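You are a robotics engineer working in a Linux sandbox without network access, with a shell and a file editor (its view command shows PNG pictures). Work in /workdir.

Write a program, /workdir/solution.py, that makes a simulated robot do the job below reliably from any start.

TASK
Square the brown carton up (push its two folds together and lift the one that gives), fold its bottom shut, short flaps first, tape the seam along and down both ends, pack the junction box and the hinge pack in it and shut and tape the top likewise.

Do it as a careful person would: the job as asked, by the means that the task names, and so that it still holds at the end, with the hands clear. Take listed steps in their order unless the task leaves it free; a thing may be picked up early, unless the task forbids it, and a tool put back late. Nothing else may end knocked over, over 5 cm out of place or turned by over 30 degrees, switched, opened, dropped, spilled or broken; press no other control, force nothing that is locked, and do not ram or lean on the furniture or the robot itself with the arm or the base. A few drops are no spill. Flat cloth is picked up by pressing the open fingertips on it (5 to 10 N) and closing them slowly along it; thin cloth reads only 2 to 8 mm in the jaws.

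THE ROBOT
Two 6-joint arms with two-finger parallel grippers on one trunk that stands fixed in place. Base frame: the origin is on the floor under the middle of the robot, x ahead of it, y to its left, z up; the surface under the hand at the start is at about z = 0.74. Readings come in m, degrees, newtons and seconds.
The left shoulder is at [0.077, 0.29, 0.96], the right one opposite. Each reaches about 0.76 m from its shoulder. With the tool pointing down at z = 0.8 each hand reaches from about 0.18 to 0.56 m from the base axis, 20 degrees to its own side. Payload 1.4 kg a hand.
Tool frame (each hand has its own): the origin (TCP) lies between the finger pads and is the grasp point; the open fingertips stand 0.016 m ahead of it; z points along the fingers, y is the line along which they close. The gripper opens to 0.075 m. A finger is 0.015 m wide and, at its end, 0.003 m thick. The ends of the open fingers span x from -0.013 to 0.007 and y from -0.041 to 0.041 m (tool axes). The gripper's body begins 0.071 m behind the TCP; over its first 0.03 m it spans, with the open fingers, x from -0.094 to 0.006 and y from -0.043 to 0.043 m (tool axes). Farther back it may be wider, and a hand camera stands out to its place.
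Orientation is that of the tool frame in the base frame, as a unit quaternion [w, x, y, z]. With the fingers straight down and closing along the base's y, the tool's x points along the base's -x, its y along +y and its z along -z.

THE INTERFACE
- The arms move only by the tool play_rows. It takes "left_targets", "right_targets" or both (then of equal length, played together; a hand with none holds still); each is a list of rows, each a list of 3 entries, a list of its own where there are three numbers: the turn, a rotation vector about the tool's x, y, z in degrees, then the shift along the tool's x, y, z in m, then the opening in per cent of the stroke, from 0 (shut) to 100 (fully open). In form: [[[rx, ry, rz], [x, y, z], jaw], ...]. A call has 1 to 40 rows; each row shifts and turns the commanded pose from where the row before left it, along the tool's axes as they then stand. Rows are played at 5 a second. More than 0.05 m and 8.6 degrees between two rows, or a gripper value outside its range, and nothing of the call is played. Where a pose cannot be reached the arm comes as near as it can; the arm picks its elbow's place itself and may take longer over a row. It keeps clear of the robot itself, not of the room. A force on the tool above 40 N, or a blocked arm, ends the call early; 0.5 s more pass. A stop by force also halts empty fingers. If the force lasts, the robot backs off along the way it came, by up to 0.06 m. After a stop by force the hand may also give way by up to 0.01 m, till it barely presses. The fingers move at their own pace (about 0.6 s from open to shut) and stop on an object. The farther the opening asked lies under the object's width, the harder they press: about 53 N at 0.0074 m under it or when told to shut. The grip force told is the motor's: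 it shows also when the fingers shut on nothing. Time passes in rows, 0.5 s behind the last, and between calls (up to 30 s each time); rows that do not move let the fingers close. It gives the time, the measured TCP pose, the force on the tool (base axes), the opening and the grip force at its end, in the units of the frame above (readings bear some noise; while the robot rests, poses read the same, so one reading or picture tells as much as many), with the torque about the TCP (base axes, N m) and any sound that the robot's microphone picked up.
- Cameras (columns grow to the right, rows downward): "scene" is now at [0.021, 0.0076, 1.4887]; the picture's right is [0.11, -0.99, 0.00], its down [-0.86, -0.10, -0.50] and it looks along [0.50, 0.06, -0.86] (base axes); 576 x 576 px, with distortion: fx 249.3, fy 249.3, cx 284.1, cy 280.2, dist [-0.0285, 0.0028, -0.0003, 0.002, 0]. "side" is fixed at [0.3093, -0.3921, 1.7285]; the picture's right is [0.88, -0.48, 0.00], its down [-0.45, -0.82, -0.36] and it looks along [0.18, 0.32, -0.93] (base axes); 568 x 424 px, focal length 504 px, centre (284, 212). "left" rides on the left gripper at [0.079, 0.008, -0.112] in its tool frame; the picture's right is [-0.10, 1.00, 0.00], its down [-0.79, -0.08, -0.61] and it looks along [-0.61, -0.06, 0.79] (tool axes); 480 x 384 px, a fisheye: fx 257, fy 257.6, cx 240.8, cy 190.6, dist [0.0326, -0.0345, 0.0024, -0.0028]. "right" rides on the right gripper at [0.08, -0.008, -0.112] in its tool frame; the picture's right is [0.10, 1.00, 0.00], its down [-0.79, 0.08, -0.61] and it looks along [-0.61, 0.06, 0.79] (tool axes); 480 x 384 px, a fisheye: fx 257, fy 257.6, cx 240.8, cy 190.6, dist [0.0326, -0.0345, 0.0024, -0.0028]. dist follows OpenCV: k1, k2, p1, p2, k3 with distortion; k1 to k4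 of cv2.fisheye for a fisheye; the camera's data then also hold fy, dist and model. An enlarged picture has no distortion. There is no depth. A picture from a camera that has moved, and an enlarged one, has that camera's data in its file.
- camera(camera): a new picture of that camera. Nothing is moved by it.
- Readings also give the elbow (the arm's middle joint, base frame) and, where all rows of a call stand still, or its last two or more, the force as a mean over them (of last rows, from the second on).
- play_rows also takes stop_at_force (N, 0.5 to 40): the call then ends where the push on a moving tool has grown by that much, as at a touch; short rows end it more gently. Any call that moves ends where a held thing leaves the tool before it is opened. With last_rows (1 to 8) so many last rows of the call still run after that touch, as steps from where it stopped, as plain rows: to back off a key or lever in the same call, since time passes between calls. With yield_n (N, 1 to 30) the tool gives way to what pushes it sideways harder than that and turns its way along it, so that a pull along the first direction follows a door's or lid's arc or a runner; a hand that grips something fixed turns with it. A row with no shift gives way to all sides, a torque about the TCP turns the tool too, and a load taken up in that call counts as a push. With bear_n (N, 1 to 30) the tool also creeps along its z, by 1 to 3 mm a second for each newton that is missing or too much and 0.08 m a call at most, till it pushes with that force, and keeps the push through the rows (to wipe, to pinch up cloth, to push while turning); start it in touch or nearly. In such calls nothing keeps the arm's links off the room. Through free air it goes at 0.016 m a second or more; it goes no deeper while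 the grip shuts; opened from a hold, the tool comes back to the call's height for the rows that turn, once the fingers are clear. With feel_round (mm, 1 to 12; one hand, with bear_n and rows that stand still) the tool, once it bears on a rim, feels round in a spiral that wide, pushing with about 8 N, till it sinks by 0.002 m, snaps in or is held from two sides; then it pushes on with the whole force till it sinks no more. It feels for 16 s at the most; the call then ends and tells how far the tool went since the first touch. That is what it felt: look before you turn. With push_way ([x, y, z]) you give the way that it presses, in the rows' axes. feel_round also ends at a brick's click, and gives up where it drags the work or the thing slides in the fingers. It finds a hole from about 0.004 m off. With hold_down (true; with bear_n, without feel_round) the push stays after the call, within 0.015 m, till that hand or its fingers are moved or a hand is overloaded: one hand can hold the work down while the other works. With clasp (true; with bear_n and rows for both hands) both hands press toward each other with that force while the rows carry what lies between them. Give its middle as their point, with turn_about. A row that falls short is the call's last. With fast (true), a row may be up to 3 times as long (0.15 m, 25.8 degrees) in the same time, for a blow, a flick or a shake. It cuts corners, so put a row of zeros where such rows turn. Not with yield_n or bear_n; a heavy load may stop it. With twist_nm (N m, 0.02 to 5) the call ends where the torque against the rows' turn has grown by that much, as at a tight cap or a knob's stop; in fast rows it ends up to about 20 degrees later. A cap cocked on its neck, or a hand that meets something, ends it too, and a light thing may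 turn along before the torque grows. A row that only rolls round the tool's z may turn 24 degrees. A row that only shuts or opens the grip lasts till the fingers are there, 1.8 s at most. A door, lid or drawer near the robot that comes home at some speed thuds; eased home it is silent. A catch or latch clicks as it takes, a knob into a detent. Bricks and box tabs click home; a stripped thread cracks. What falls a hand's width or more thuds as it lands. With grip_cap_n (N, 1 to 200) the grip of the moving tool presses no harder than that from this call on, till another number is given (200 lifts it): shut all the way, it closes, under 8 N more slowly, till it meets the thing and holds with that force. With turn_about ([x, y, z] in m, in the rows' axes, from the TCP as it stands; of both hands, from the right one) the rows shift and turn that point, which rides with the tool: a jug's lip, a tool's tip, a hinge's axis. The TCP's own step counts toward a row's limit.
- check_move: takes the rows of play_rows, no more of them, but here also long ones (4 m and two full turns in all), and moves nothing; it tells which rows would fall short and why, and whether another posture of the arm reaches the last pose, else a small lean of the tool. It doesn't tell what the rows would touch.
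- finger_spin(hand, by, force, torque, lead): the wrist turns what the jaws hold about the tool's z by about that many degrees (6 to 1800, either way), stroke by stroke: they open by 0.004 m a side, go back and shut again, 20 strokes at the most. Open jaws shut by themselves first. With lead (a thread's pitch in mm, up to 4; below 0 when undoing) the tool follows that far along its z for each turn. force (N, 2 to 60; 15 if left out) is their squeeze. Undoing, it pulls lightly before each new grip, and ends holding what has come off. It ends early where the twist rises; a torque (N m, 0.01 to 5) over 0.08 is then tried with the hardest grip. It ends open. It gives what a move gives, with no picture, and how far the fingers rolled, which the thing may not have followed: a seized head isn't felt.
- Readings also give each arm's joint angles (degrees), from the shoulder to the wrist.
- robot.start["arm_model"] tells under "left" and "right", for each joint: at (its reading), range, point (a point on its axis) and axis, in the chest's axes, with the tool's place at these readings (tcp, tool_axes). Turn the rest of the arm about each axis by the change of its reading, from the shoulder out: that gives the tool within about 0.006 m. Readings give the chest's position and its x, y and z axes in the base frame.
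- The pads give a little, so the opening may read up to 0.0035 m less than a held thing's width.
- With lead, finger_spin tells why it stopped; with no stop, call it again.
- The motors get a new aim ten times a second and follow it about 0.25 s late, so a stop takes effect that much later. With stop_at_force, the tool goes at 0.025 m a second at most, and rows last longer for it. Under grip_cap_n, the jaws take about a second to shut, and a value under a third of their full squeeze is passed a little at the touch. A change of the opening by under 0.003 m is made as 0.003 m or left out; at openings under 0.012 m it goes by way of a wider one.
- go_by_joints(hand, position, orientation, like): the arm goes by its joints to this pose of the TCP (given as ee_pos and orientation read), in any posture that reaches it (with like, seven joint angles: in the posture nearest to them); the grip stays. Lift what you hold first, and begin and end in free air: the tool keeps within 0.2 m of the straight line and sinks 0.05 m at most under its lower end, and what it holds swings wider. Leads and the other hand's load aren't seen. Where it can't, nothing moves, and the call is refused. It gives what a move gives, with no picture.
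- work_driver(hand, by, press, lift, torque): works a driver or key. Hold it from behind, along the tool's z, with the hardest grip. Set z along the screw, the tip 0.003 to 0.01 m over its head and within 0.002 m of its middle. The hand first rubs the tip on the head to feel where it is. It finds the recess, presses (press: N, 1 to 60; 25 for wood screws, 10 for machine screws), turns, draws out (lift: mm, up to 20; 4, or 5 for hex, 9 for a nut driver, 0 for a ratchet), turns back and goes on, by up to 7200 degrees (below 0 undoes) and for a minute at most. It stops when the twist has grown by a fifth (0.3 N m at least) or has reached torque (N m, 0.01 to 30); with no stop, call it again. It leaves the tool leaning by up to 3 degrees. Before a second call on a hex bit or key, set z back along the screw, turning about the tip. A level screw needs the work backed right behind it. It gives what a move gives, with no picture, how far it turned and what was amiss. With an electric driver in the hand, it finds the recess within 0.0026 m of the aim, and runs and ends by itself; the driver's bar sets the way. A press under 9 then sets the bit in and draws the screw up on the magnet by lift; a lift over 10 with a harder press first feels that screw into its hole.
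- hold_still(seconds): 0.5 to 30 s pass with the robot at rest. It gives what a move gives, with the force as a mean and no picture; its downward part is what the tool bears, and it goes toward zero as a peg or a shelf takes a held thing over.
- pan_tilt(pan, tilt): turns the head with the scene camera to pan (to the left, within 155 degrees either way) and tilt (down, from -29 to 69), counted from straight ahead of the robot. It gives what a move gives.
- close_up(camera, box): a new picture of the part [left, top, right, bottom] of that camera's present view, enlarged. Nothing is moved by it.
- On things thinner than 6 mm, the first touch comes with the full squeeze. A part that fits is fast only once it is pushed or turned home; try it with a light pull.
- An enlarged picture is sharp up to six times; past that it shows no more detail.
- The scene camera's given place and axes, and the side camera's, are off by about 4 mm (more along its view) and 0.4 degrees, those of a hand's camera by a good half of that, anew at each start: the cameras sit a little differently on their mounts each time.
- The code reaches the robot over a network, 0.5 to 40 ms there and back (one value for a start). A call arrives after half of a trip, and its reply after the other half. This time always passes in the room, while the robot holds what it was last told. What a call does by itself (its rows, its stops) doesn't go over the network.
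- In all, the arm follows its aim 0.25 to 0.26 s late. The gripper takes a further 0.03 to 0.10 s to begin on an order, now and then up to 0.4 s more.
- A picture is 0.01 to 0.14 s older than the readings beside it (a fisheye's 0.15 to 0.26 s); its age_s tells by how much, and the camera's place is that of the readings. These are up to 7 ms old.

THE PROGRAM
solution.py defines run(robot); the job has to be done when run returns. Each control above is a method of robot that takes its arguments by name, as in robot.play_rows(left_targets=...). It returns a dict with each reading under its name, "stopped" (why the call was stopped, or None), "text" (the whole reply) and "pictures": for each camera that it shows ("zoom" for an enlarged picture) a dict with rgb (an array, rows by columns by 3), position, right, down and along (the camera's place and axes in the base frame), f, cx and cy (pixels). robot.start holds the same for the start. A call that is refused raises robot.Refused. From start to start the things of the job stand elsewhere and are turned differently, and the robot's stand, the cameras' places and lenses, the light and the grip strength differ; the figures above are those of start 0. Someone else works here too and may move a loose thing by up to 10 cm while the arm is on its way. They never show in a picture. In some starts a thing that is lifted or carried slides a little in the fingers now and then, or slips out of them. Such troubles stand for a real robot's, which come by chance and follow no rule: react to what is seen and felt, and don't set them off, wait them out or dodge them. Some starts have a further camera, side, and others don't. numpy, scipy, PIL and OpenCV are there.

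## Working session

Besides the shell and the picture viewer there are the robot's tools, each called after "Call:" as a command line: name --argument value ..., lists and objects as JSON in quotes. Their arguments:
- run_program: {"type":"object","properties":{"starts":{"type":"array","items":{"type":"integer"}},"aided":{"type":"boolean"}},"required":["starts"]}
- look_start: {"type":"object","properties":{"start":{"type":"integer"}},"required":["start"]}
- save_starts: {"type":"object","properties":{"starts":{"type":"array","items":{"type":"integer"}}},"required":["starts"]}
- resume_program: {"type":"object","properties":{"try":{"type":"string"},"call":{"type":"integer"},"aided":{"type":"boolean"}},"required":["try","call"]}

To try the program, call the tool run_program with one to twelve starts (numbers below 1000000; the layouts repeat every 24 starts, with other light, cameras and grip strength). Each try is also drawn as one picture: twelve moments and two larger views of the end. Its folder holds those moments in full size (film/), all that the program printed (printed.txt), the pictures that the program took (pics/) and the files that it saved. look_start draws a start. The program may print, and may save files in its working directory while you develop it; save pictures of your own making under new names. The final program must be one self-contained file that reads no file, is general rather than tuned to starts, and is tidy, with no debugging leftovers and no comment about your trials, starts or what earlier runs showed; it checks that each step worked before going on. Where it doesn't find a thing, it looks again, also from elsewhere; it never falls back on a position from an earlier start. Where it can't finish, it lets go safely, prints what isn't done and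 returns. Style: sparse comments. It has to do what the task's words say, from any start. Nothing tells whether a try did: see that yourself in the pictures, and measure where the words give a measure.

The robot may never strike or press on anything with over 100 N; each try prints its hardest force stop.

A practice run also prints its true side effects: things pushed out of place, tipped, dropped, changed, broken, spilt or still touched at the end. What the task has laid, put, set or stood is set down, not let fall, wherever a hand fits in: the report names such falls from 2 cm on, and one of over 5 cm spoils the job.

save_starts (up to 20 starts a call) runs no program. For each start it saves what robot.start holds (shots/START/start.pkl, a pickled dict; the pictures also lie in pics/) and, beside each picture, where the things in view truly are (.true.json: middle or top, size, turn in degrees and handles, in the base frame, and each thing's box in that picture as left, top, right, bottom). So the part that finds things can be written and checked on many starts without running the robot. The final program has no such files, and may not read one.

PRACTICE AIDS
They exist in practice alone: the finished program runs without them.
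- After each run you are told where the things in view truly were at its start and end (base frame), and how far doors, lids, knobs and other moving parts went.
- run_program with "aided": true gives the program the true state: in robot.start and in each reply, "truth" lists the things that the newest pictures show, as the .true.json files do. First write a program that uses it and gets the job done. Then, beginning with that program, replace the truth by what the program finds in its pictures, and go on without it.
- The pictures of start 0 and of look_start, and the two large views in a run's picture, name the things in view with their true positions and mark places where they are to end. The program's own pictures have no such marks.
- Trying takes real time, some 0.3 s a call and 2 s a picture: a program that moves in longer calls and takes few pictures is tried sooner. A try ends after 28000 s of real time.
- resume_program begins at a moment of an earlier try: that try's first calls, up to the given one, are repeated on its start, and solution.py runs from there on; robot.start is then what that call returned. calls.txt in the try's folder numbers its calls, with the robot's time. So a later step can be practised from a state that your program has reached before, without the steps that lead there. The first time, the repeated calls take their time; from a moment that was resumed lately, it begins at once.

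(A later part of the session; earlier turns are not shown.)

```bash
cd /workdir && ls && wc -l src/*.py && cat src/kin.py src/box.py
```

```text
exp
pics
runs
shots
solution.py
src
start0
tools
v
  118 src/bot.py
   20 src/box.py
  172 src/dev.py
  113 src/eye.py
   49 src/job.py
  144 src/kin.py
   58 src/plan.py
  139 src/work.py
  813 total
import numpy as np
import cv2
from scipy.spatial.transform import Rotation
from scipy.optimize import least_squares

X, Y, Z = np.eye(3)
BASE = {"left": np.array([0.06, 0.3, 0.96]), "right": np.array([0.06, -0.3, 0.96])}
UPPER, FORE, FORE_BEND, WRIST = 0.264, np.hypot(0.245, 0.06), np.arctan2(0.06, 0.245), 0.074
REACH = UPPER + FORE - 0.006
TCP = np.array([0.044, 0.0, 0.1663])
LOW = np.radians([-148, -88, -66, -88, -88, -118])
HIGH = np.radians([148, 118, 85, 88, 88, 118])
FLANGE = np.array([[0.0, 0, 1], [0, 1, 0], [-1, 0, 0]])


def vec(*a):
    return np.array(a, float)


def unit(v):
    v = np.asarray(v, float)
    return v / np.linalg.norm(v)


def expm(w):
    return cv2.Rodrigues(np.asarray(w, float))[0]


def logm(R):
    return Rotation.from_matrix(R).as_rotvec()


def rot(axis, deg):
    return expm(unit(axis) * np.radians(deg))


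def pose(p=(0, 0, 0), R=None):
    T = np.eye(4)
    T[:3, 3] = p
    if R is not None:
        T[:3, :3] = R
    return T


def inv(T):
    return pose(-T[:3, :3].T @ T[:3, 3], T[:3, :3].T)


def at(T, p):
    return np.asarray(p, float) @ T[:3, :3].T + T[:3, 3]


def heading(v):
    return np.degrees(np.arctan2(v[1], v[0]))


def shifted(T, d):
    return pose(T[:3, 3] + d, T[:3, :3])


def blend(A, B, t):
    R = A[:3, :3] @ expm(t * logm(A[:3, :3].T @ B[:3, :3]))
    return pose(A[:3, 3] + t * (B[:3, 3] - A[:3, 3]), R)


def frame(z, y):
    z = unit(z)
    x = unit(np.cross(y, z))
    return np.column_stack([x, np.cross(z, x), z])


def wrap(deg, period=360):
    return (deg + period / 2) % period - period / 2


def chain(side, q):
    """Joint origins, joint axes and the tool pose at joint angles q."""
    R = expm(Z * q[0])
    p = BASE[side]
    points, axes = [p], [Z]
    for step, axis, angle in (((0.02, 0, 0), Y, q[1]), ((0, 0, UPPER), Y, q[2]), ((0.245, 0, 0.06), Y, q[3]),
                              ((WRIST, 0, 0), -Z, q[4]), ((0, 0, 0), X, q[5])):
        p = p + R @ step
        points.append(p)
        axes.append(R @ axis)
        R = R @ expm(axis * angle)
    R = R @ FLANGE
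    return np.array(points), np.array(axes), pose(p + R @ TCP, R)


def fk(side, q):
    return chain(side, q)[2]


def ik(side, T):
    """Elbow-up joint angles for tool poses, and their least distance from a limit in degrees."""
    w = T[..., :3, 3] - T[..., :3, :3] @ TCP - BASE[side]
    yaw = np.arctan2(w[..., 1], w[..., 0])
    R, c, s = T[..., :3, :3] @ FLANGE.T, np.cos(yaw)[..., None], np.sin(yaw)[..., None]
    ahead, aside = c * R[..., 0, :] + s * R[..., 1, :], c * R[..., 1, :] - s * R[..., 0, :]
    pitch = (np.arctan2(-R[..., 2, 0], ahead[..., 0]) + np.pi / 2) % (2 * np.pi) - np.pi / 2
    swing = -np.arcsin(np.clip(aside[..., 0], -1, 1))
    roll = np.arctan2(-aside[..., 2], aside[..., 1])
    r = np.hypot(w[..., 0], w[..., 1]) - 0.02 - WRIST * np.cos(pitch)
    h = w[..., 2] + WRIST * np.sin(pitch)
    d = np.hypot(r, h)
    elbow = np.arccos(np.clip((np.minimum(d, REACH) ** 2 - UPPER ** 2 - FORE ** 2) / (2 * UPPER * FORE), -1, 1))
    q2 = np.arctan2(r, h) - np.arctan2(FORE * np.sin(elbow), UPPER + FORE * np.cos(elbow))
    q3 = elbow + FORE_BEND - np.pi / 2
    q = np.stack([yaw, q2, q3, pitch - q2 - q3, swing, roll], -1)
    off_trunk = np.maximum(BASE[side][0] + (r + 0.02) * np.cos(yaw) - 0.2, h - 0.02)
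    return q, np.minimum(np.degrees(np.minimum(q - LOW, HIGH - q)).min(-1), np.minimum(REACH - d, off_trunk) * 500)


STIFF = vec(75, 75, 75, 9, 9, 9)
TIP = vec(0, 0, 0.016)


def tip(p, R, point=TIP):
    return pose(p - R @ point, R)


def levers(side, q, point):
    points, axes, T = chain(side, q)
    return np.cross(axes, at(T, point) - points)


def pressing(side, T, force, point=TIP):
    """The command that makes the soft joints exert `force` at a tool point while the tool stays at T."""
    q = ik(side, T)[0]
    return fk(side, q + levers(side, q, point) @ force / STIFF)


def droop(q):
    return vec(0, 0, 0, 0.018 * np.cos(q[1:4].sum()), 0, 0)


def down(yaw=0, lean=0, toward=None):
    """The tool pointing down, its camera toward the robot at yaw 0, then leaned toward a heading."""
    return rot(rot(Z, yaw if toward is None else toward) @ Y, -lean) @ rot(Z, yaw) @ frame(-Z, Y)


def arc(radius, deg):
    return radius * np.cos(np.radians(deg)), radius * np.sin(np.radians(deg))


LONG, SHORT, FLAP, BOARD = 0.2, 0.14, 0.0714, 0.0035
CREASES = (0.0456, 0.0418)


def boards(angle, flaps):
    """The carton's walls, bottom flaps and top flaps as (pose, half sizes); x runs along a long wall, y from bottom to top."""
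    c, s = arc(SHORT, angle)
    a, b = vec(-LONG / 2, 0, -SHORT / 2), vec(LONG / 2, 0, -SHORT / 2)
    ring = [a, b, b + vec(c, 0, s), a + vec(c, 0, s), a]
    walls, lids = [], []
    for i in range(4):
        along = unit(ring[i + 1] - ring[i])
        W = pose((ring[i] + ring[i + 1]) / 2, frame(np.cross(along, Y), Y)) @ pose(-Z * BOARD / 2)
        walls.append((W, vec((LONG, SHORT)[i % 2] / 2, CREASES[i % 2], BOARD / 2)))
    for i, bend in enumerate(flaps):
        (W, half), end = walls[i % 4], 1 if i > 3 else -1
        lids.append((W @ pose(Y * end * half[1], rot(X, end * bend)) @ pose(Y * end * FLAP / 2), vec(half[0] - 0.003, FLAP / 2, BOARD / 2)))
    return walls + lids
```

```bash
cd /workdir && cat src/plan.py src/bot.py src/job.py
```

```text
ATTITUDES = np.array([down(yaw, lean, toward) for lean in range(0, 95, 10)
                      for toward in np.linspace(-180, 180, 1 + round(30 * np.sin(np.radians(lean))), endpoint=False)
                      for yaw in range(-180, 180, 15)])


def hull(opening):
    """Points on the hand in tool axes, and the room that each should have."""
    points = []
    for s in (-1, 1):
        for d in (0.012, 0.027, 0.042, 0.058, 0.074):
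            points += [(x, s * (opening / 2 + 0.003 + 0.31 * d), 0.016 - d) for x in np.linspace(0.006, -0.004 - 1.23 * d, 2 + int(d / 0.018))]
        points += [(x, s * y, z) for x in (-0.094, -0.06, -0.027, 0.006) for y in (0.015, 0.043) for z in (-0.073, -0.097)]
        points += [(x, s * 0.018, z) for x in (0.035, 0.068, 0.1) for z in (-0.107, -0.137)]
    points += [(x - 0.044, y, z) for x, y in zip(*arc(0.034, np.arange(0, 360, 60))) for z in (-0.13, -0.165, -0.195)]
    points = np.array(points)
    return points, np.minimum(0.22 * np.hypot(points[:, 0], points[:, 2] - 0.016), 0.02)


def distance(points, solids):
    least = np.full(points.shape[:-1], np.inf)
    for P, half in solids:
        d = abs(at(inv(P), points)) - half
        least = np.minimum(least, np.linalg.norm(np.maximum(d, 0), axis=-1) + np.minimum(d.max(-1), 0))
    return least


def room(T, solids, opening=0.0):
    """The hand's clearance at poses T; 1 is ample, 0 is a touch."""
    points, need = hull(opening)
    return (distance(points @ np.swapaxes(T[..., :3, :3], -1, -2) + T[..., None, :3, 3], solids) / need).min(-1)


def ease(side, T, solids, opening=0.0):
    score = ik(side, T)[1] / 18
    fine = score > 0
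    score[fine] = np.minimum(score[fine], room(T[fine], solids, opening))
    return score


def tips(p, R, point=TIP):
    T = np.tile(np.eye(4), (len(R), 1, 1))
    T[:, :3, :3], T[:, :3, 3] = R, p - R @ point
    return T


def attitude(side, stations, opening=0.0, like=None, among=ATTITUDES):
    """The one attitude of the tool that best serves all (tip place, solids) stations."""
    score = np.full(len(among), 1.0)
    for p, _ in stations:
        score = np.minimum(score, ik(side, tips(p, among))[1] / 18)
    for p, solids in stations:
        fine = score > min(0.3, score.max() - 0.01)
        score[fine] = np.minimum(score[fine], room(tips(p, among[fine]), solids, opening))
        score[~fine] -= 9
    best = np.argmax(score + (0 if like is None else 0.1 * np.einsum("nij,ij->n", among, like)))
    return among[best], score[best]




import re
SIDES = ("left", "right")
FRICTION = np.radians([0.3, 0.85, 0.85, 1.1, 0.75, 1.0])


class Halt(Exception):
    pass


class Bot:
    def __init__(self, robot):
        self.robot = robot
        self.last = robot.start
        self.offset = {s: np.zeros(6) for s in SIDES}
        self.cmd = {s: self.hand(s) for s in SIDES}
        self.sent = {s: self.read(s) for s in SIDES}
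        self.drag = {s: np.zeros(6) for s in SIDES}
        self.jaw = {s: 100.0 for s in SIDES}
        self.load = {s: (0.0, TIP) for s in SIDES}

    def read(self, side):
        w, x, y, z = self.last[side + "_orientation"]
        return pose(self.last[side + "_ee_pos"], Rotation.from_quat([x, y, z, w]).as_matrix())

    def hand(self, side):
        q = ik(side, self.read(side))[0]
        return fk(side, q + self.offset[side] + droop(q))

    def opening(self, side):
        return self.last[side + "_opening"]

    def force(self, side):
        return vec(*self.last.get(side + "_mean force", self.last[side + "_force"]))

    def line(self, side, *goals, speed=0.12, spin=35, start=None):
        path, A = [], self.cmd[side] if start is None else start
        for B in goals:
            n = int(np.ceil(max(np.linalg.norm(B[:3, 3] - A[:3, 3]) / (0.2 * speed),
                                np.degrees(np.linalg.norm(logm(A[:3, :3].T @ B[:3, :3]))) / (0.2 * spin), 1)))
            path += [blend(A, B, (i + 1) / n) for i in range(n)]
            A = B
        return path

    def swing(self, side, B, start=None):
        A = self.cmd[side] if start is None else start
        qa, qb = ik(side, A)[0], ik(side, B)[0]
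        for n in range(1, 200):
            path = [A] + [fk(side, qa + (qb - qa) * (i + 1) / n) for i in range(n - 1)] + [B]
            steps = [inv(P) @ Q for P, Q in zip(path, path[1:])]
            if all(np.linalg.norm(D[:3, 3]) < 0.04 and np.linalg.norm(logm(D[:3, :3])) < 0.13 for D in steps):
                break
        return path[1:]

    def play(self, left=None, right=None, jaws=None, rest=0, **options):
        """Follows the paths, leading each joint by its friction. False if the call was cut short."""
        paths = {s: list(p) for s, p in zip(SIDES, (left, right)) if p is not None}
        for s, value in (jaws or {}).items():
            self.jaw[s] = float(value)
            paths.setdefault(s, [self.cmd[s]])
        state = {s: (self.cmd[s], self.sent[s], self.drag[s]) for s in paths}
        rows = []
        for i in range(max(map(len, paths.values())) + rest):
            new, parts = {}, 1
            for s, (aim, sent, drag) in state.items():
                T = paths[s][min(i, len(paths[s]) - 1)]
                q, margin = ik(s, T)
                if margin < 0 and i == len(paths[s]) - 1:
                    print("!! limit", s, round(margin, 1), np.degrees(q).round(0))
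                drag = np.clip(drag + (q - ik(s, aim)[0]) / 0.003, -1, 1)
                sag = levers(s, q, self.load[s][1])[:, 2] * self.load[s][0] / STIFF
                new[s] = T, fk(s, np.clip(q - self.offset[s] - droop(q) + sag + FRICTION * drag, LOW + 0.01, HIGH - 0.01)), drag
                D = inv(sent) @ new[s][1]
                parts = max(parts, int(np.linalg.norm(D[:3, 3]) / 0.049) + 1, int(np.linalg.norm(logm(D[:3, :3])) / 0.148) + 1)
            rows += [{s: (blend(state[s][0], new[s][0], k / parts), blend(state[s][1], new[s][1], k / parts), new[s][2]) for s in paths}
                     for k in range(1, parts + 1)]
            state = new
        for first in range(0, len(rows), 40):
            chunk, args = rows[first:first + 40], {}
            for s in paths:
                sent = [self.sent[s]] + [row[s][1] for row in chunk]
                steps = [inv(P) @ Q for P, Q in zip(sent, sent[1:])]
                args[s + "_targets"] = [[np.degrees(logm(D[:3, :3])).tolist(), D[:3, 3].tolist(), self.jaw[s]] for D in steps]
            self.last = self.robot.play_rows(**args, **options)
            why = self.last["stopped"] or next((v for k, v in self.last.items() if "out of reach" in k), "")
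            row = re.search(r"row (\d+)", why)
            for s in paths:
                self.cmd[s], self.sent[s], self.drag[s] = chunk[int(row.group(1)) - 1 if row else -1][s]
            if "now the measured" in why:
                for s in SIDES:
                    self.cmd[s], self.sent[s] = self.hand(s), self.read(s)
                    self.drag[s] = np.zeros(6)
            self.after()
            if why:
                print("!! stopped", why)
                return False
        return True

    def home(self, side, T):
        x, y, z, w = Rotation.from_matrix(T[:3, :3]).as_quat()
        self.last = self.robot.go_by_joints(hand=side, position=T[:3, 3].tolist(), orientation=[w, x, y, z])
        self.cmd[side], self.sent[side], self.drag[side] = T, T, np.zeros(6)
        self.after()

    def after(self):
        pass

    def go(self, side, *goals, jaw=None, speed=0.12, spin=35, **options):
        return self.play(**{side: self.line(side, *goals, speed=speed, spin=spin)}, jaws=None if jaw is None else {side: jaw}, **options)

    def grip(self, side, jaw, **options):
        return self.play(jaws={side: jaw}, rest=2, **options)

    def settle(self, side, goal, rounds=2):
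        for _ in range(rounds):
            error = ik(side, goal)[0] - ik(side, self.hand(side))[0]
            self.go(side, fk(side, ik(side, self.cmd[side])[0] + error), rest=1)


SIGN = {"left": 1, "right": -1}
PARK = {"left": pose((0.2, 0.47, 1.0), down(50, 10)), "right": pose((0.17, -0.5, 1.0), down(-60, 10))}
SURVEY = ((0.36, 0.27, 0.97, 60, 10, -20), (0.44, 0.2, 0.93, 10, 15, -10), (0.42, 0.14, 0.9, -20, 45, -70),
          (0.46, 0.16, 0.92, -30, 45, -25), (0.42, 0.17, 0.97, -95, 20, -40))


class Job:
    def __init__(self, bot):
        self.bot, self.robot = bot, bot.robot
        self.z = 0.74

    def move(self, jaws=None, rest=0, **goals):
        return self.bot.play(**{s: self.bot.swing(s, T) for s, T in goals.items()}, jaws=jaws, rest=rest)

    def zoom(self, point, size):
        u, v = project(self.scene, point)
        half = size / 2 * self.scene["f"] / ((point - self.scene["position"]) @ self.scene["along"])
        box = np.clip([u - half, v - half, u + half, v + half], 0, self.pixels).round().astype(int).tolist()
        cam = self.robot.close_up(camera="scene", box=box)["pictures"]["zoom"]
        return placed({k: cam[k] for k in ("rgb", "f", "cx", "cy")}, view(self.scene))

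    def survey(self):
        bot = self.bot
        self.move(**PARK)
        self.robot.pan_tilt(pan=-12, tilt=58)
        self.scene = dict(self.robot.camera(camera="scene")["pictures"]["scene"].items())
        self.pixels = len(self.scene["rgb"])
        cams = [self.scene] + [self.zoom(vec(0.52, y, self.z), 0.55) for y in (0.15, -0.45, -0.15)]
        top = mosaic(cams, self.z)
        L = at(inv(cartontruth(bot)[0]), grid(self.z))
        usable = (abs(L[..., 0] - 0.07) > 0.19) | (abs(L[..., 1]) > 0.14)
        shots = []
        for x, y, z, yaw, lean, toward in SURVEY:
            self.move(rest=1, **{s: pose((x, k * y - 0.08, z), down(k * yaw, lean, k * toward)) for s, k in SIGN.items()})
            for s in SIDES:
                cam = dict(self.robot.camera(camera=s)["pictures"][s].items())
                found = locate(cam, top, self.z, usable)
                if found:
                    shots.append((s, ik(s, bot.read(s))[0], inv(bot.read(s)) @ view(cam), cam, *found[1:]))
        self.scene, self.z, arms = calibrate(self.scene, self.z, shots)
        self.scene.pop("rgb")
        print("calib", [len(s[4]) for s in shots], "z", self.z, bot.truth["junction box"]["foot_top_z"][0], [np.degrees(a[:6]).round(1) for a in arms.values()])
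        for s in SIDES:
            bot.offset[s] = arms[s][:6]
            bot.cmd[s] = bot.hand(s)
        self.mount = {s: nudged(mount, arms[s][6:]) for s, _, mount, *_ in shots}
        self.move(**{s: pose((0.36, k * 0.2 - 0.05, 0.95), down(-k * 20, 20)) for s, k in SIGN.items()})
```

```bash
cd /workdir && cat src/work.py src/dev.py tools/mk.py tools/last.sh; cat exp/e23.py
```

```text
ORIGIN = np.zeros(3)
CUBE = np.array([(x, y, z) for x in (-1, 1) for y in (-1, 1) for z in (-1, 1)])
REST = {s: pose((0.36, k * 0.27 - 0.05, 1.03), down(-k * 15, 35)) for s, k in SIGN.items()}


class Work(Job):
    def around(self, *carton):
        solids = [(pose((0.5, 0, self.z - 0.1)), vec(1, 1, 0.1))] + self.others()
        if carton:
            K, angle, flaps = carton
            solids += [(K @ P, half) for P, half in boards(angle, flaps)]
        return solids

    def flat(self):
        K, angle, flaps = self.see()
        yaw = heading(K[:3, 0])
        return pose((*K[:2, 3], self.z), rot(Z, yaw)), yaw, angle, flaps

    def take_flap(self, back=0.0025):
        bot = self.bot
        C, yaw, *_ = self.flat()
        R = down(yaw + 180, 50, yaw + 90)
        hold = lambda h: tip(at(C, (0.075, 0.02, h)), down(-30, 45, -50))
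        edge = lambda v, h: tip(at(C, (0.125, v, h)), R, vec(0, 0.0375, 0.016))
        self.move(left=hold(0.06), right=edge(-0.13, 0.04), jaws=dict(left=0, right=100))
        bot.play(left=bot.line("left", hold(0.02), speed=0.06), right=bot.line("right", edge(-0.128, 0.004), speed=0.06), rest=1); st("table", "left", "right")
        bot.go("right", edge(-0.107, 0.003), speed=0.02, rest=1); st("touch", "right")
        bot.go("left", hold(0.009), pressing("left", hold(0.009), -Z * 16), speed=0.05, rest=1); st("press", "left", "right")
        print(at(inv(C) @ bot.hand("right"), vec(0, 0.0375, 0.016)))
        A = bot.cmd["right"] @ pose(-Z * back)
        bot.go("right", A, rest=1)
        print(at(inv(C) @ bot.hand("right"), vec(0, 0.0375, 0.016)))
        bot.go("right", A @ pose(-Y * 0.03), speed=0.02, rest=1); st("hooked", "right")
        snap(0.15, "right", at(bot.read("right"), vec(0, 0.03, 0.016)))
        bot.grip("right", 0, grip_cap_n=40); st("pinch", "right")
        bot.go("left", hold(0.012), hold(0.06)); st("free", "right")

    def push_folds(self):
        bot = self.bot
        C, yaw, angle, _ = self.flat()
        U = C[:3, 0]
        stop = lambda u, h: tip(at(C, (u, -0.01, h)), down(yaw + 90, 55, yaw + 20))

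        def push(a, force=0.0, off=0.0):
            c, s = arc(1, a)
            u, h = (SHORT * c + 0.006, SHORT * s - 0.02) if a < 90 else (0.12 * c + 0.006 * s, 0.12 * s - 0.004 * c)
            along = (c * Z - s * U) - (c * U + s * Z) * np.interp(a, (20, 90, 130, 175), (2, 0.8, 0.8, 0))
            return pressing("right", tip(at(C, (0.1 + u + off, -0.01, BOARD + h)), down(yaw + 90, 25, yaw + 150)), unit(along) * force)

        self.move(left=stop(-0.12, 0.05), right=shifted(push(angle, 0, 0.025), Z * 0.05), jaws=dict(left=0, right=0))
        bot.play(left=bot.line("left", stop(-0.115, 0.004), stop(-0.098, 0.003), speed=0.05), right=bot.line("right", push(angle, 0, 0.02), push(angle), speed=0.05)); st("ready", "left", "right")
        left = [pressing("left", stop(-0.102, 0.003), U * 2)]
        for top in (90, 110, 132):
            bot.play(left=left, right=[push(a, 1.5 + a / 45) for a in np.arange(angle, top, 4)], rest=2); st(f"a{top}", "left", "right")
            bot.play(right=[push(a) for a in np.arange(top, 40, -6)], rest=2); st("back", "right")
            angle = 40
            if self.see()[1] > 88: break
        bot.play(left=bot.line("left", stop(-0.13, 0.02), stop(-0.14, 0.08)), right=bot.line("right", shifted(bot.cmd["right"], Z * 0.05))); st("free")

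    def route(self, side, B, solids):
        bot = self.bot
        A, opening = bot.cmd[side], max(bot.opening(side), bot.jaw[side] * 0.00075)
        best = -np.inf, None
        clear = lambda T, up, back: shifted(T @ pose(-Z * back), Z * up)
        ways = [[]] + [[clear(T, up, back) for T in ends] for up, back in ((0, 0.05), (0.06, 0), (0.06, 0.05), (0.13, 0)) for ends in ((A,), (B,), (A, B))]
        ways += [[*way[:1], REST[side], *way[1:]] for way in ways[::3]]
        for way in ways:
            path = [A]
            for T in way + [B]:
                path += bot.swing(side, T, path[-1])
            score = ease(side, np.array(path), solids, opening)
            if score.min() > best[0]:
                best = score.min(), path[1:]
            if score.min() >= min(1, score[0], score[-1]) - 0.1:
                break
        if best[0] < 0.4: print("!! route", side, best[0])
        return best[1]

    def travel(self, solids, jaws=None, **goals):
        return self.bot.play(**{s: self.route(s, T, solids) for s, T in goals.items()}, jaws=jaws)

    def carry(self, K, flaps, goal):
        bot = self.bot
        shape = boards(90, flaps)
        corners = np.concatenate([at(P, half * CUBE) for P, half in shape])
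        over = lambda T, h: shifted(T, Z * (self.z + h - at(T, corners)[:, 2].min()))
        steps = 2 + int(max(np.degrees(np.linalg.norm(logm(goal[:3, :3] @ K[:3, :3].T))) / 3, np.linalg.norm((goal - K)[:2, 3]) / 0.008))
        way = [K] + [over(blend(K, goal, t), 0.02) for t in np.linspace(0, 1, steps)] + [over(goal, -0.002)]
        holds = {}
        for s in SIDES:
            end = np.sign(K[1, 0]) * SIGN[s]
            grips = [tip(vec(end * (LONG / 2 + BOARD), 0, 0), rot(X, a) @ frame(rot(Z, end * slant) @ Y, k * Z))
                     for slant in (50, 40, 60, 30) for a in range(0, 360, 10) for k in (1, -1)]
            grips = np.array(grips)
            score = np.min([ease(s, T @ grips, self.around(T, 90, flaps), 0.05) for T in way[::5] + way[-1:]], 0)
            holds[s] = grips[np.minimum(score, 1).argmax()], end
            print("grip", s, score.max(), np.unravel_index(np.minimum(score, 1).argmax(), (4, 36, 2)))
        beside = lambda T, gap: {s: T @ shifted(G, X * end * gap) for s, (G, end) in holds.items()}
        clasp = lambda Ts, force=7: {s: [pressing(s, T @ G, -T[:3, 0] * end * force + Z * 0.4) for T in Ts] for s, (G, end) in holds.items()}
        slide = lambda goals, speed: bot.play(**{s: bot.line(s, T, speed=speed) for s, T in goals.items()})
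        self.travel(self.around(K, 90, flaps), dict(left=66, right=66), **beside(K, 0.025)); st("beside", *SIDES)
        slide(beside(K, 0), 0.04); st("touch", *SIDES)
        bot.play(**{s: [pressing(s, K @ G, -K[:3, 0] * end * f) for f in range(1, 8)] for s, (G, end) in holds.items()}, rest=1); st("clasp", *SIDES)
        bot.play(**clasp([blend(K, way[1], t) for t in (0.2, 0.5, 0.8)]))
        for k in range(1, len(way) - 1, 3):
            bot.play(**clasp(way[:-1][k:k + 3])); st("way", *SIDES)
            if np.linalg.norm((self.see()[0] - way[:-1][k:k + 3][-1])[:3, 3]) > 0.04: snap(); raise Halt("lost")
        bot.play(**clasp([blend(way[-2], way[-1], t) for t in (0.3, 0.6, 0.8, 1)]), rest=1); st("down", *SIDES)
        bot.play(**{s: [pressing(s, way[-1] @ G, -way[-1][:3, 0] * end * f) for f in range(6, -1, -1)] for s, (G, end) in holds.items()})
        slide(beside(way[-1], 0.03), 0.04); st("free", *SIDES)

    def fold(self, K, flaps, pairs, top, force):
        bot = self.bot
        paths, outs = {}, {}

        def state(a):
            now = np.array(flaps, float)
            now[[i for i, _ in pairs.values()]] = a
            return now

        for s, (i, shift) in pairs.items():
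            end = 1 if i > 3 else -1
            board = lambda a: K @ boards(90, state(a))[4 + i][0]
            point = lambda a, gap=0.005: at(board(a), (shift, end * (0.052 - FLAP / 2), -gap))
            first = min(flaps[i] for i, _ in pairs.values())
            R, score = attitude(s, [(point(a), self.around(K, 90, state(a))) for a in np.linspace(first, top, 5)])
            print("fold", s, score, R[:, 2].round(2), R[:, 0].round(2))
            angles = np.linspace(first, top, 20)
            paths[s] = [pressing(s, tip(point(a), R), (board(a)[:3, 2] - Z * 0.2) * force * np.clip((a - first) / 45, 0, 1)) for a in angles]
            outs[s] = tip(point(first, 0.03), R), [tip(point(a), R) for a in np.linspace(top, 40, 8)]
        self.travel(self.around(K, 90, flaps), dict(left=0, right=0), **{s: o[0] for s, o in outs.items()}); st("ready", *SIDES)
        bot.play(**{s: bot.line(s, p[0], speed=0.05) for s, p in paths.items()})
        for k in range(0, 20, 5):
            ok = bot.play(**{s: p[k:k + 5] for s, p in paths.items()}); st("fold", *SIDES)
            if not ok: snap(); raise Halt("cut short")
        snap()
        bot.play(**{s: o[1] for s, o in outs.items()}, rest=2); st("released", *SIDES)




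import copy, pickle, time, os, json
np.set_printoptions(precision=4, suppress=True, linewidth=200)


class Counter:
    def __init__(self, robot, n):
        self._r, self.n, self.start, self.Refused = robot, n, robot.start, robot.Refused

    def __getattr__(self, name):
        f = getattr(self._r, name)
        def call(**k):
            self.n += 1
            return f(**k)
        return call


class Dev(Bot):
    job = None

    def __init__(self, robot):
        st = globals().get("RESUME")
        Bot.__init__(self, Counter(robot, st["n"] if st else 0))
        self.log, self.truth, self.cams = [], {}, {}
        if st:
            self.cmd = {s: np.array(v) for s, v in st["cmd"].items()}
            self.sent = {s: np.array(v) for s, v in st["sent"].items()}
            self.drag = {s: np.array(v) for s, v in st["drag"].items()}
            self.jaw = st["jaw"]
            self.truth = st["truth"]
            self.offset, self.load = st["offset"], st["load"]
        self.note(robot.start)

    def note(self, r):
        self.fresh = set()
        for t in r.get("truth", []) or []:
            n = t["name"].replace("brown carton ", "")
            self.truth[n] = t
            self.fresh.add(n)

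    def after(self):
        self.note(self.last)
        self.log.append(dict(n=self.robot.n, offset=dict(self.offset), load=dict(self.load), job=copy.deepcopy({k: v for k, v in vars(self.job).items() if k not in ("bot", "robot", "top")}) if self.job else None, cmd={s: T.tolist() for s, T in self.cmd.items()}, sent={s: T.tolist() for s, T in self.sent.items()}, drag={s: T.tolist() for s, T in self.drag.items()}, jaw=dict(self.jaw), truth=dict(self.truth), fresh=list(self.fresh),
                             r={k: v for k, v in self.last.items() if k not in ("pictures", "truth")}))
        pickle.dump(self.log, open("log.pkl", "wb"))
        extra = [l for l in self.last["text"].split("\n") if not re.match(r"(left|right)[_ ](ee_pos|orientation|force|mean force|torque|opening|finger_force|joint|elbow)|chest|head|clock|stopped in|stops so far", l)]
        if extra:
            print("   >>", self.robot.n, extra)

    def show(self, tag, *sides):
        print(f"[{self.robot.n}] {tag}", end="")
        for s in sides:
            M, C = self.hand(s), self.cmd[s]
            print(f" {s[0].upper()}: p", M[:3, 3].round(3), "dp", ((M[:3, 3] - C[:3, 3]) * 1000).round(0).astype(int),
                  "F", self.force(s).round(0).astype(int), "op", round(self.opening(s) * 1000, 1), end="")
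        print()

    def carton(self):
        T = self.truth
        f = lambda n: (("%d" if n in self.fresh else "(%d)") % T[n]["now"]) if n in T else "?"
        c = T.get("inside", {})
        print("     walls", f("left wall"), f("right wall"), f("back wall"), "| bot LRFB", *[f(s + " bottom flap") for s in ("left", "right", "front", "back")],
              "| top", *[f(s + " top flap") for s in ("left", "right", "front", "back")], "|", c.get("top"), c.get("yaw"),
              *([T["brown carton"]["centre"], T["brown carton"]["tilt"]] if "brown carton" in self.fresh else []))

    def zoom(self, cam, P, size):
        if cam not in self.cams or cam in SIDES:
            self.cams[cam] = {k: v for k, v in self.robot.camera(camera=cam)["pictures"][cam].items()}
        c = self.cams[cam]
        u = project(c, P)
        h = size / 2 * c["f"] / ((np.asarray(P) - c["position"]) @ c["along"])
        H, W = c["rgb"].shape[:2]
        box = [max(0, u[0] - h), max(0, u[1] - h), min(W, u[0] + h), min(H, u[1] + h)]
        try:
            r = self.robot.close_up(camera=cam, box=[int(round(v)) for v in box])
        except self.robot.Refused as e:
            print("zoom refused", e); return
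        self.note(r)
        r["pictures"]["zoom"]["rgb"]
        return r["pictures"]["zoom"]

    def head(self, P):
        d = np.asarray(P) - vec(0, 0, 1.5)
        self.last = self.robot.pan_tilt(pan=float(np.degrees(np.arctan2(d[1], d[0]))), tilt=float(min(68, np.degrees(np.arctan2(-d[2], np.hypot(*d[:2]))))))
        self.cams.pop("scene", None)
        self.after()


def quiet(fn):
    """Sends the prints to out.txt."""
    def run(robot):
        import contextlib, traceback
        with open("out.txt", "w") as f, contextlib.redirect_stdout(f):
            try:
                fn(robot)
            except Exception:
                traceback.print_exc(file=f)
    return run


def flat(b):
    c=b.truth["inside"]; z=b.truth["junction box"]["foot_top_z"][0]
    return pose([c["top"][0],c["top"][1],z],rot(Z,c["yaw"]))@pose([0,0.0397,0]), c["yaw"]


def gunframe(b):
    g = b.truth["red tape gun"]
    return pose(g["handles"][0], rot(Z, g["yaw"]))


def guntruth(b):
    g = b.truth["red tape gun"]; h = vec(*g["handles"][0]); d = vec(*g["centre"]) - h
    R0 = b.read("right")[:3, :3] @ getattr(b, "gunR", np.array([[0, 0, -1], [0, 1, 0], [1, 0, 0.0]]))
    def err(w):
        R = expm(w) @ R0
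        return np.r_[(R @ vec(0.0933, 0.0173, 0) - d) * 10, R[2, 2] - np.cos(np.radians(g["tilt"])), w * 0.02]
    return pose(h, expm(least_squares(err, np.zeros(3)).x) @ R0)


WALLS = ("front", "right", "back", "left")


def cartontruth(b):
    T = b.truth
    th = [T[n]["now"] if n != "back wall" else 180 - T[n]["now"] for n in ("left wall", "right wall", "back wall") if n in b.fresh] or [getattr(b, "th", 2 if "left wall" not in T else T["left wall"]["now"])]
    b.th = th = th[0]
    names = ["brown carton"] + [w + " wall" for w in WALLS[1:]] + [w + e for e in (" bottom flap", " top flap") for w in WALLS]
    flaps = vec(*[T[n]["now"] if n in T else 0 for n in names[4:]])
    A, B = [], []
    for n, (P, half) in zip(names, boards(th, flaps)):
        if n in b.fresh:
            A.append(P[:3, 3]); B.append(T[n]["centre"])
            if "pivot" in T[n] and "flap" in n:
                A.append(at(P, Y * FLAP / 2 * (1 if "bottom" in n else -1))); B.append(T[n]["pivot"])
    if "inside" in b.fresh:
        A.append(vec(0, -0.0397, 0)); B.append(T["inside"]["top"])
    c = T.get("brown carton") or T["inside"]
    K = T.get("K")
    if K is None:
        K = pose(T["inside"]["top"], rot(Z, c["yaw"])) @ pose(Y * 0.0397)
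    if len(A) > 1:
        A, B = np.array(A), np.array(B)
        K = nudged(K, least_squares(lambda d: np.r_[(at(nudged(K, d), A) - B).ravel(), d * 0.002], np.zeros(6)).x)
    T["K"] = K
    return K, th, flaps


class Aided(Work):
    def see(self):
        return cartontruth(self.bot)

    def others(self):
        return [(pose(t["centre"], rot(Z, t["yaw"])), vec(*t["size"]) / 2) for n, t in self.bot.truth.items() if n in ("junction box", "hinge pack", "red tape gun") and t["foot_top_z"][0] < self.z + 0.003]


def begin(robot):
    b = Dev(robot)
    j = Aided(b)
    b.job = j
    if "RESUME" in globals():
        vars(j).update(RESUME["job"])
    def st(tag, *sides):
        K, th, f = cartontruth(b)
        s = f"[{b.robot.n}] {tag} K{K[:3, 3].round(3)} ypr{Rotation.from_matrix(K[:3, :3]).as_euler('ZYX', True).round().astype(int)} th {th:.0f} FRBL {f.round().astype(int)}"
        for h in sides:
            s += f" {h[0].upper()}{(at(inv(K) @ b.hand(h), TIP) * 1000).round().astype(int)} F{b.force(h).round().astype(int)} o{b.opening(h) * 1000:.1f}"
        print(re.sub(r"\[ +", "[", re.sub(" +", " ", s)))
    def snap(size=0.45, cam="side", P=None):
        b.zoom(cam if cam != "side" or "side" in robot.start["pictures"] else "scene", cartontruth(b)[0][:3, 3] if P is None else P, size)
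    globals().update(st=st, snap=snap)
    return b, j
#!/usr/bin/env python3
"""mk.py exp.py [run_dir call]: builds solution.py for an experiment"""
import sys,pickle,glob
src=''.join(open(f'/workdir/src/{n}.py').read() for n in ('kin','eye','box','plan','bot','job','work','dev'))
if len(sys.argv)>2:
    d=glob.glob(f'/workdir/runs/{sys.argv[2]}*')[0]
    log=pickle.load(open(d+'/log.pkl','rb')); n=int(sys.argv[3])
    e=dict([l for l in log if l['n']<=n][-1],n=n,r=None)
    src+='\nRESUME=pickle.loads(%r)\n'%pickle.dumps(e)
open('/workdir/solution.py','w').write(src+open(sys.argv[1]).read()+'\nrun=quiet(run)\n')
#!/bin/bash
# last.sh [cols] [height] [n]: prints the newest try's output and makes v/a.png of its last n zooms
d=$(ls -d /workdir/runs/* | tail -1); echo $d; cut -c1-260 $d/out.txt
ls $d/pics/*zoom.png >/dev/null 2>&1 && python3 /workdir/tools/mont.py /workdir/v/a.png ${1:-4} ${2:-360} $(ls $d/pics/*zoom.png | tail -${3:-${1:-4}})

def run(robot):
    b,j=begin(robot)
    K,th,f=j.see(); U=K[:3,0]
    b.play(left=b.line("left",shifted(b.cmd["left"],Z*0.05-U*0.03)),right=b.line("right",shifted(b.hand("right"),U*0.02-Z*0.06-X*0.04-Y*0.04),speed=0.05)); st("lowered")
    b.grip("right",60); b.go("right",b.cmd["right"]@pose(-Z*0.06),shifted(b.cmd["right"]@pose(-Z*0.06),Z*0.05-Y*0.05)); st("free")
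    j.push_folds()
    K,th,f=j.see()
    if abs(th-90)>3: return
    j.carry(K,f,pose((0.47,-0.06,0),rot(Z,-100)@rot(X,-90)))
    K,th,f=j.see()
    j.fold(K,f,dict(left=(3,0),right=(1,0)),125,4)
    K,th,f=j.see()
    j.fold(K,f,dict(left=(0,-0.02),right=(2,-0.02)),92,6)
    snap()
```

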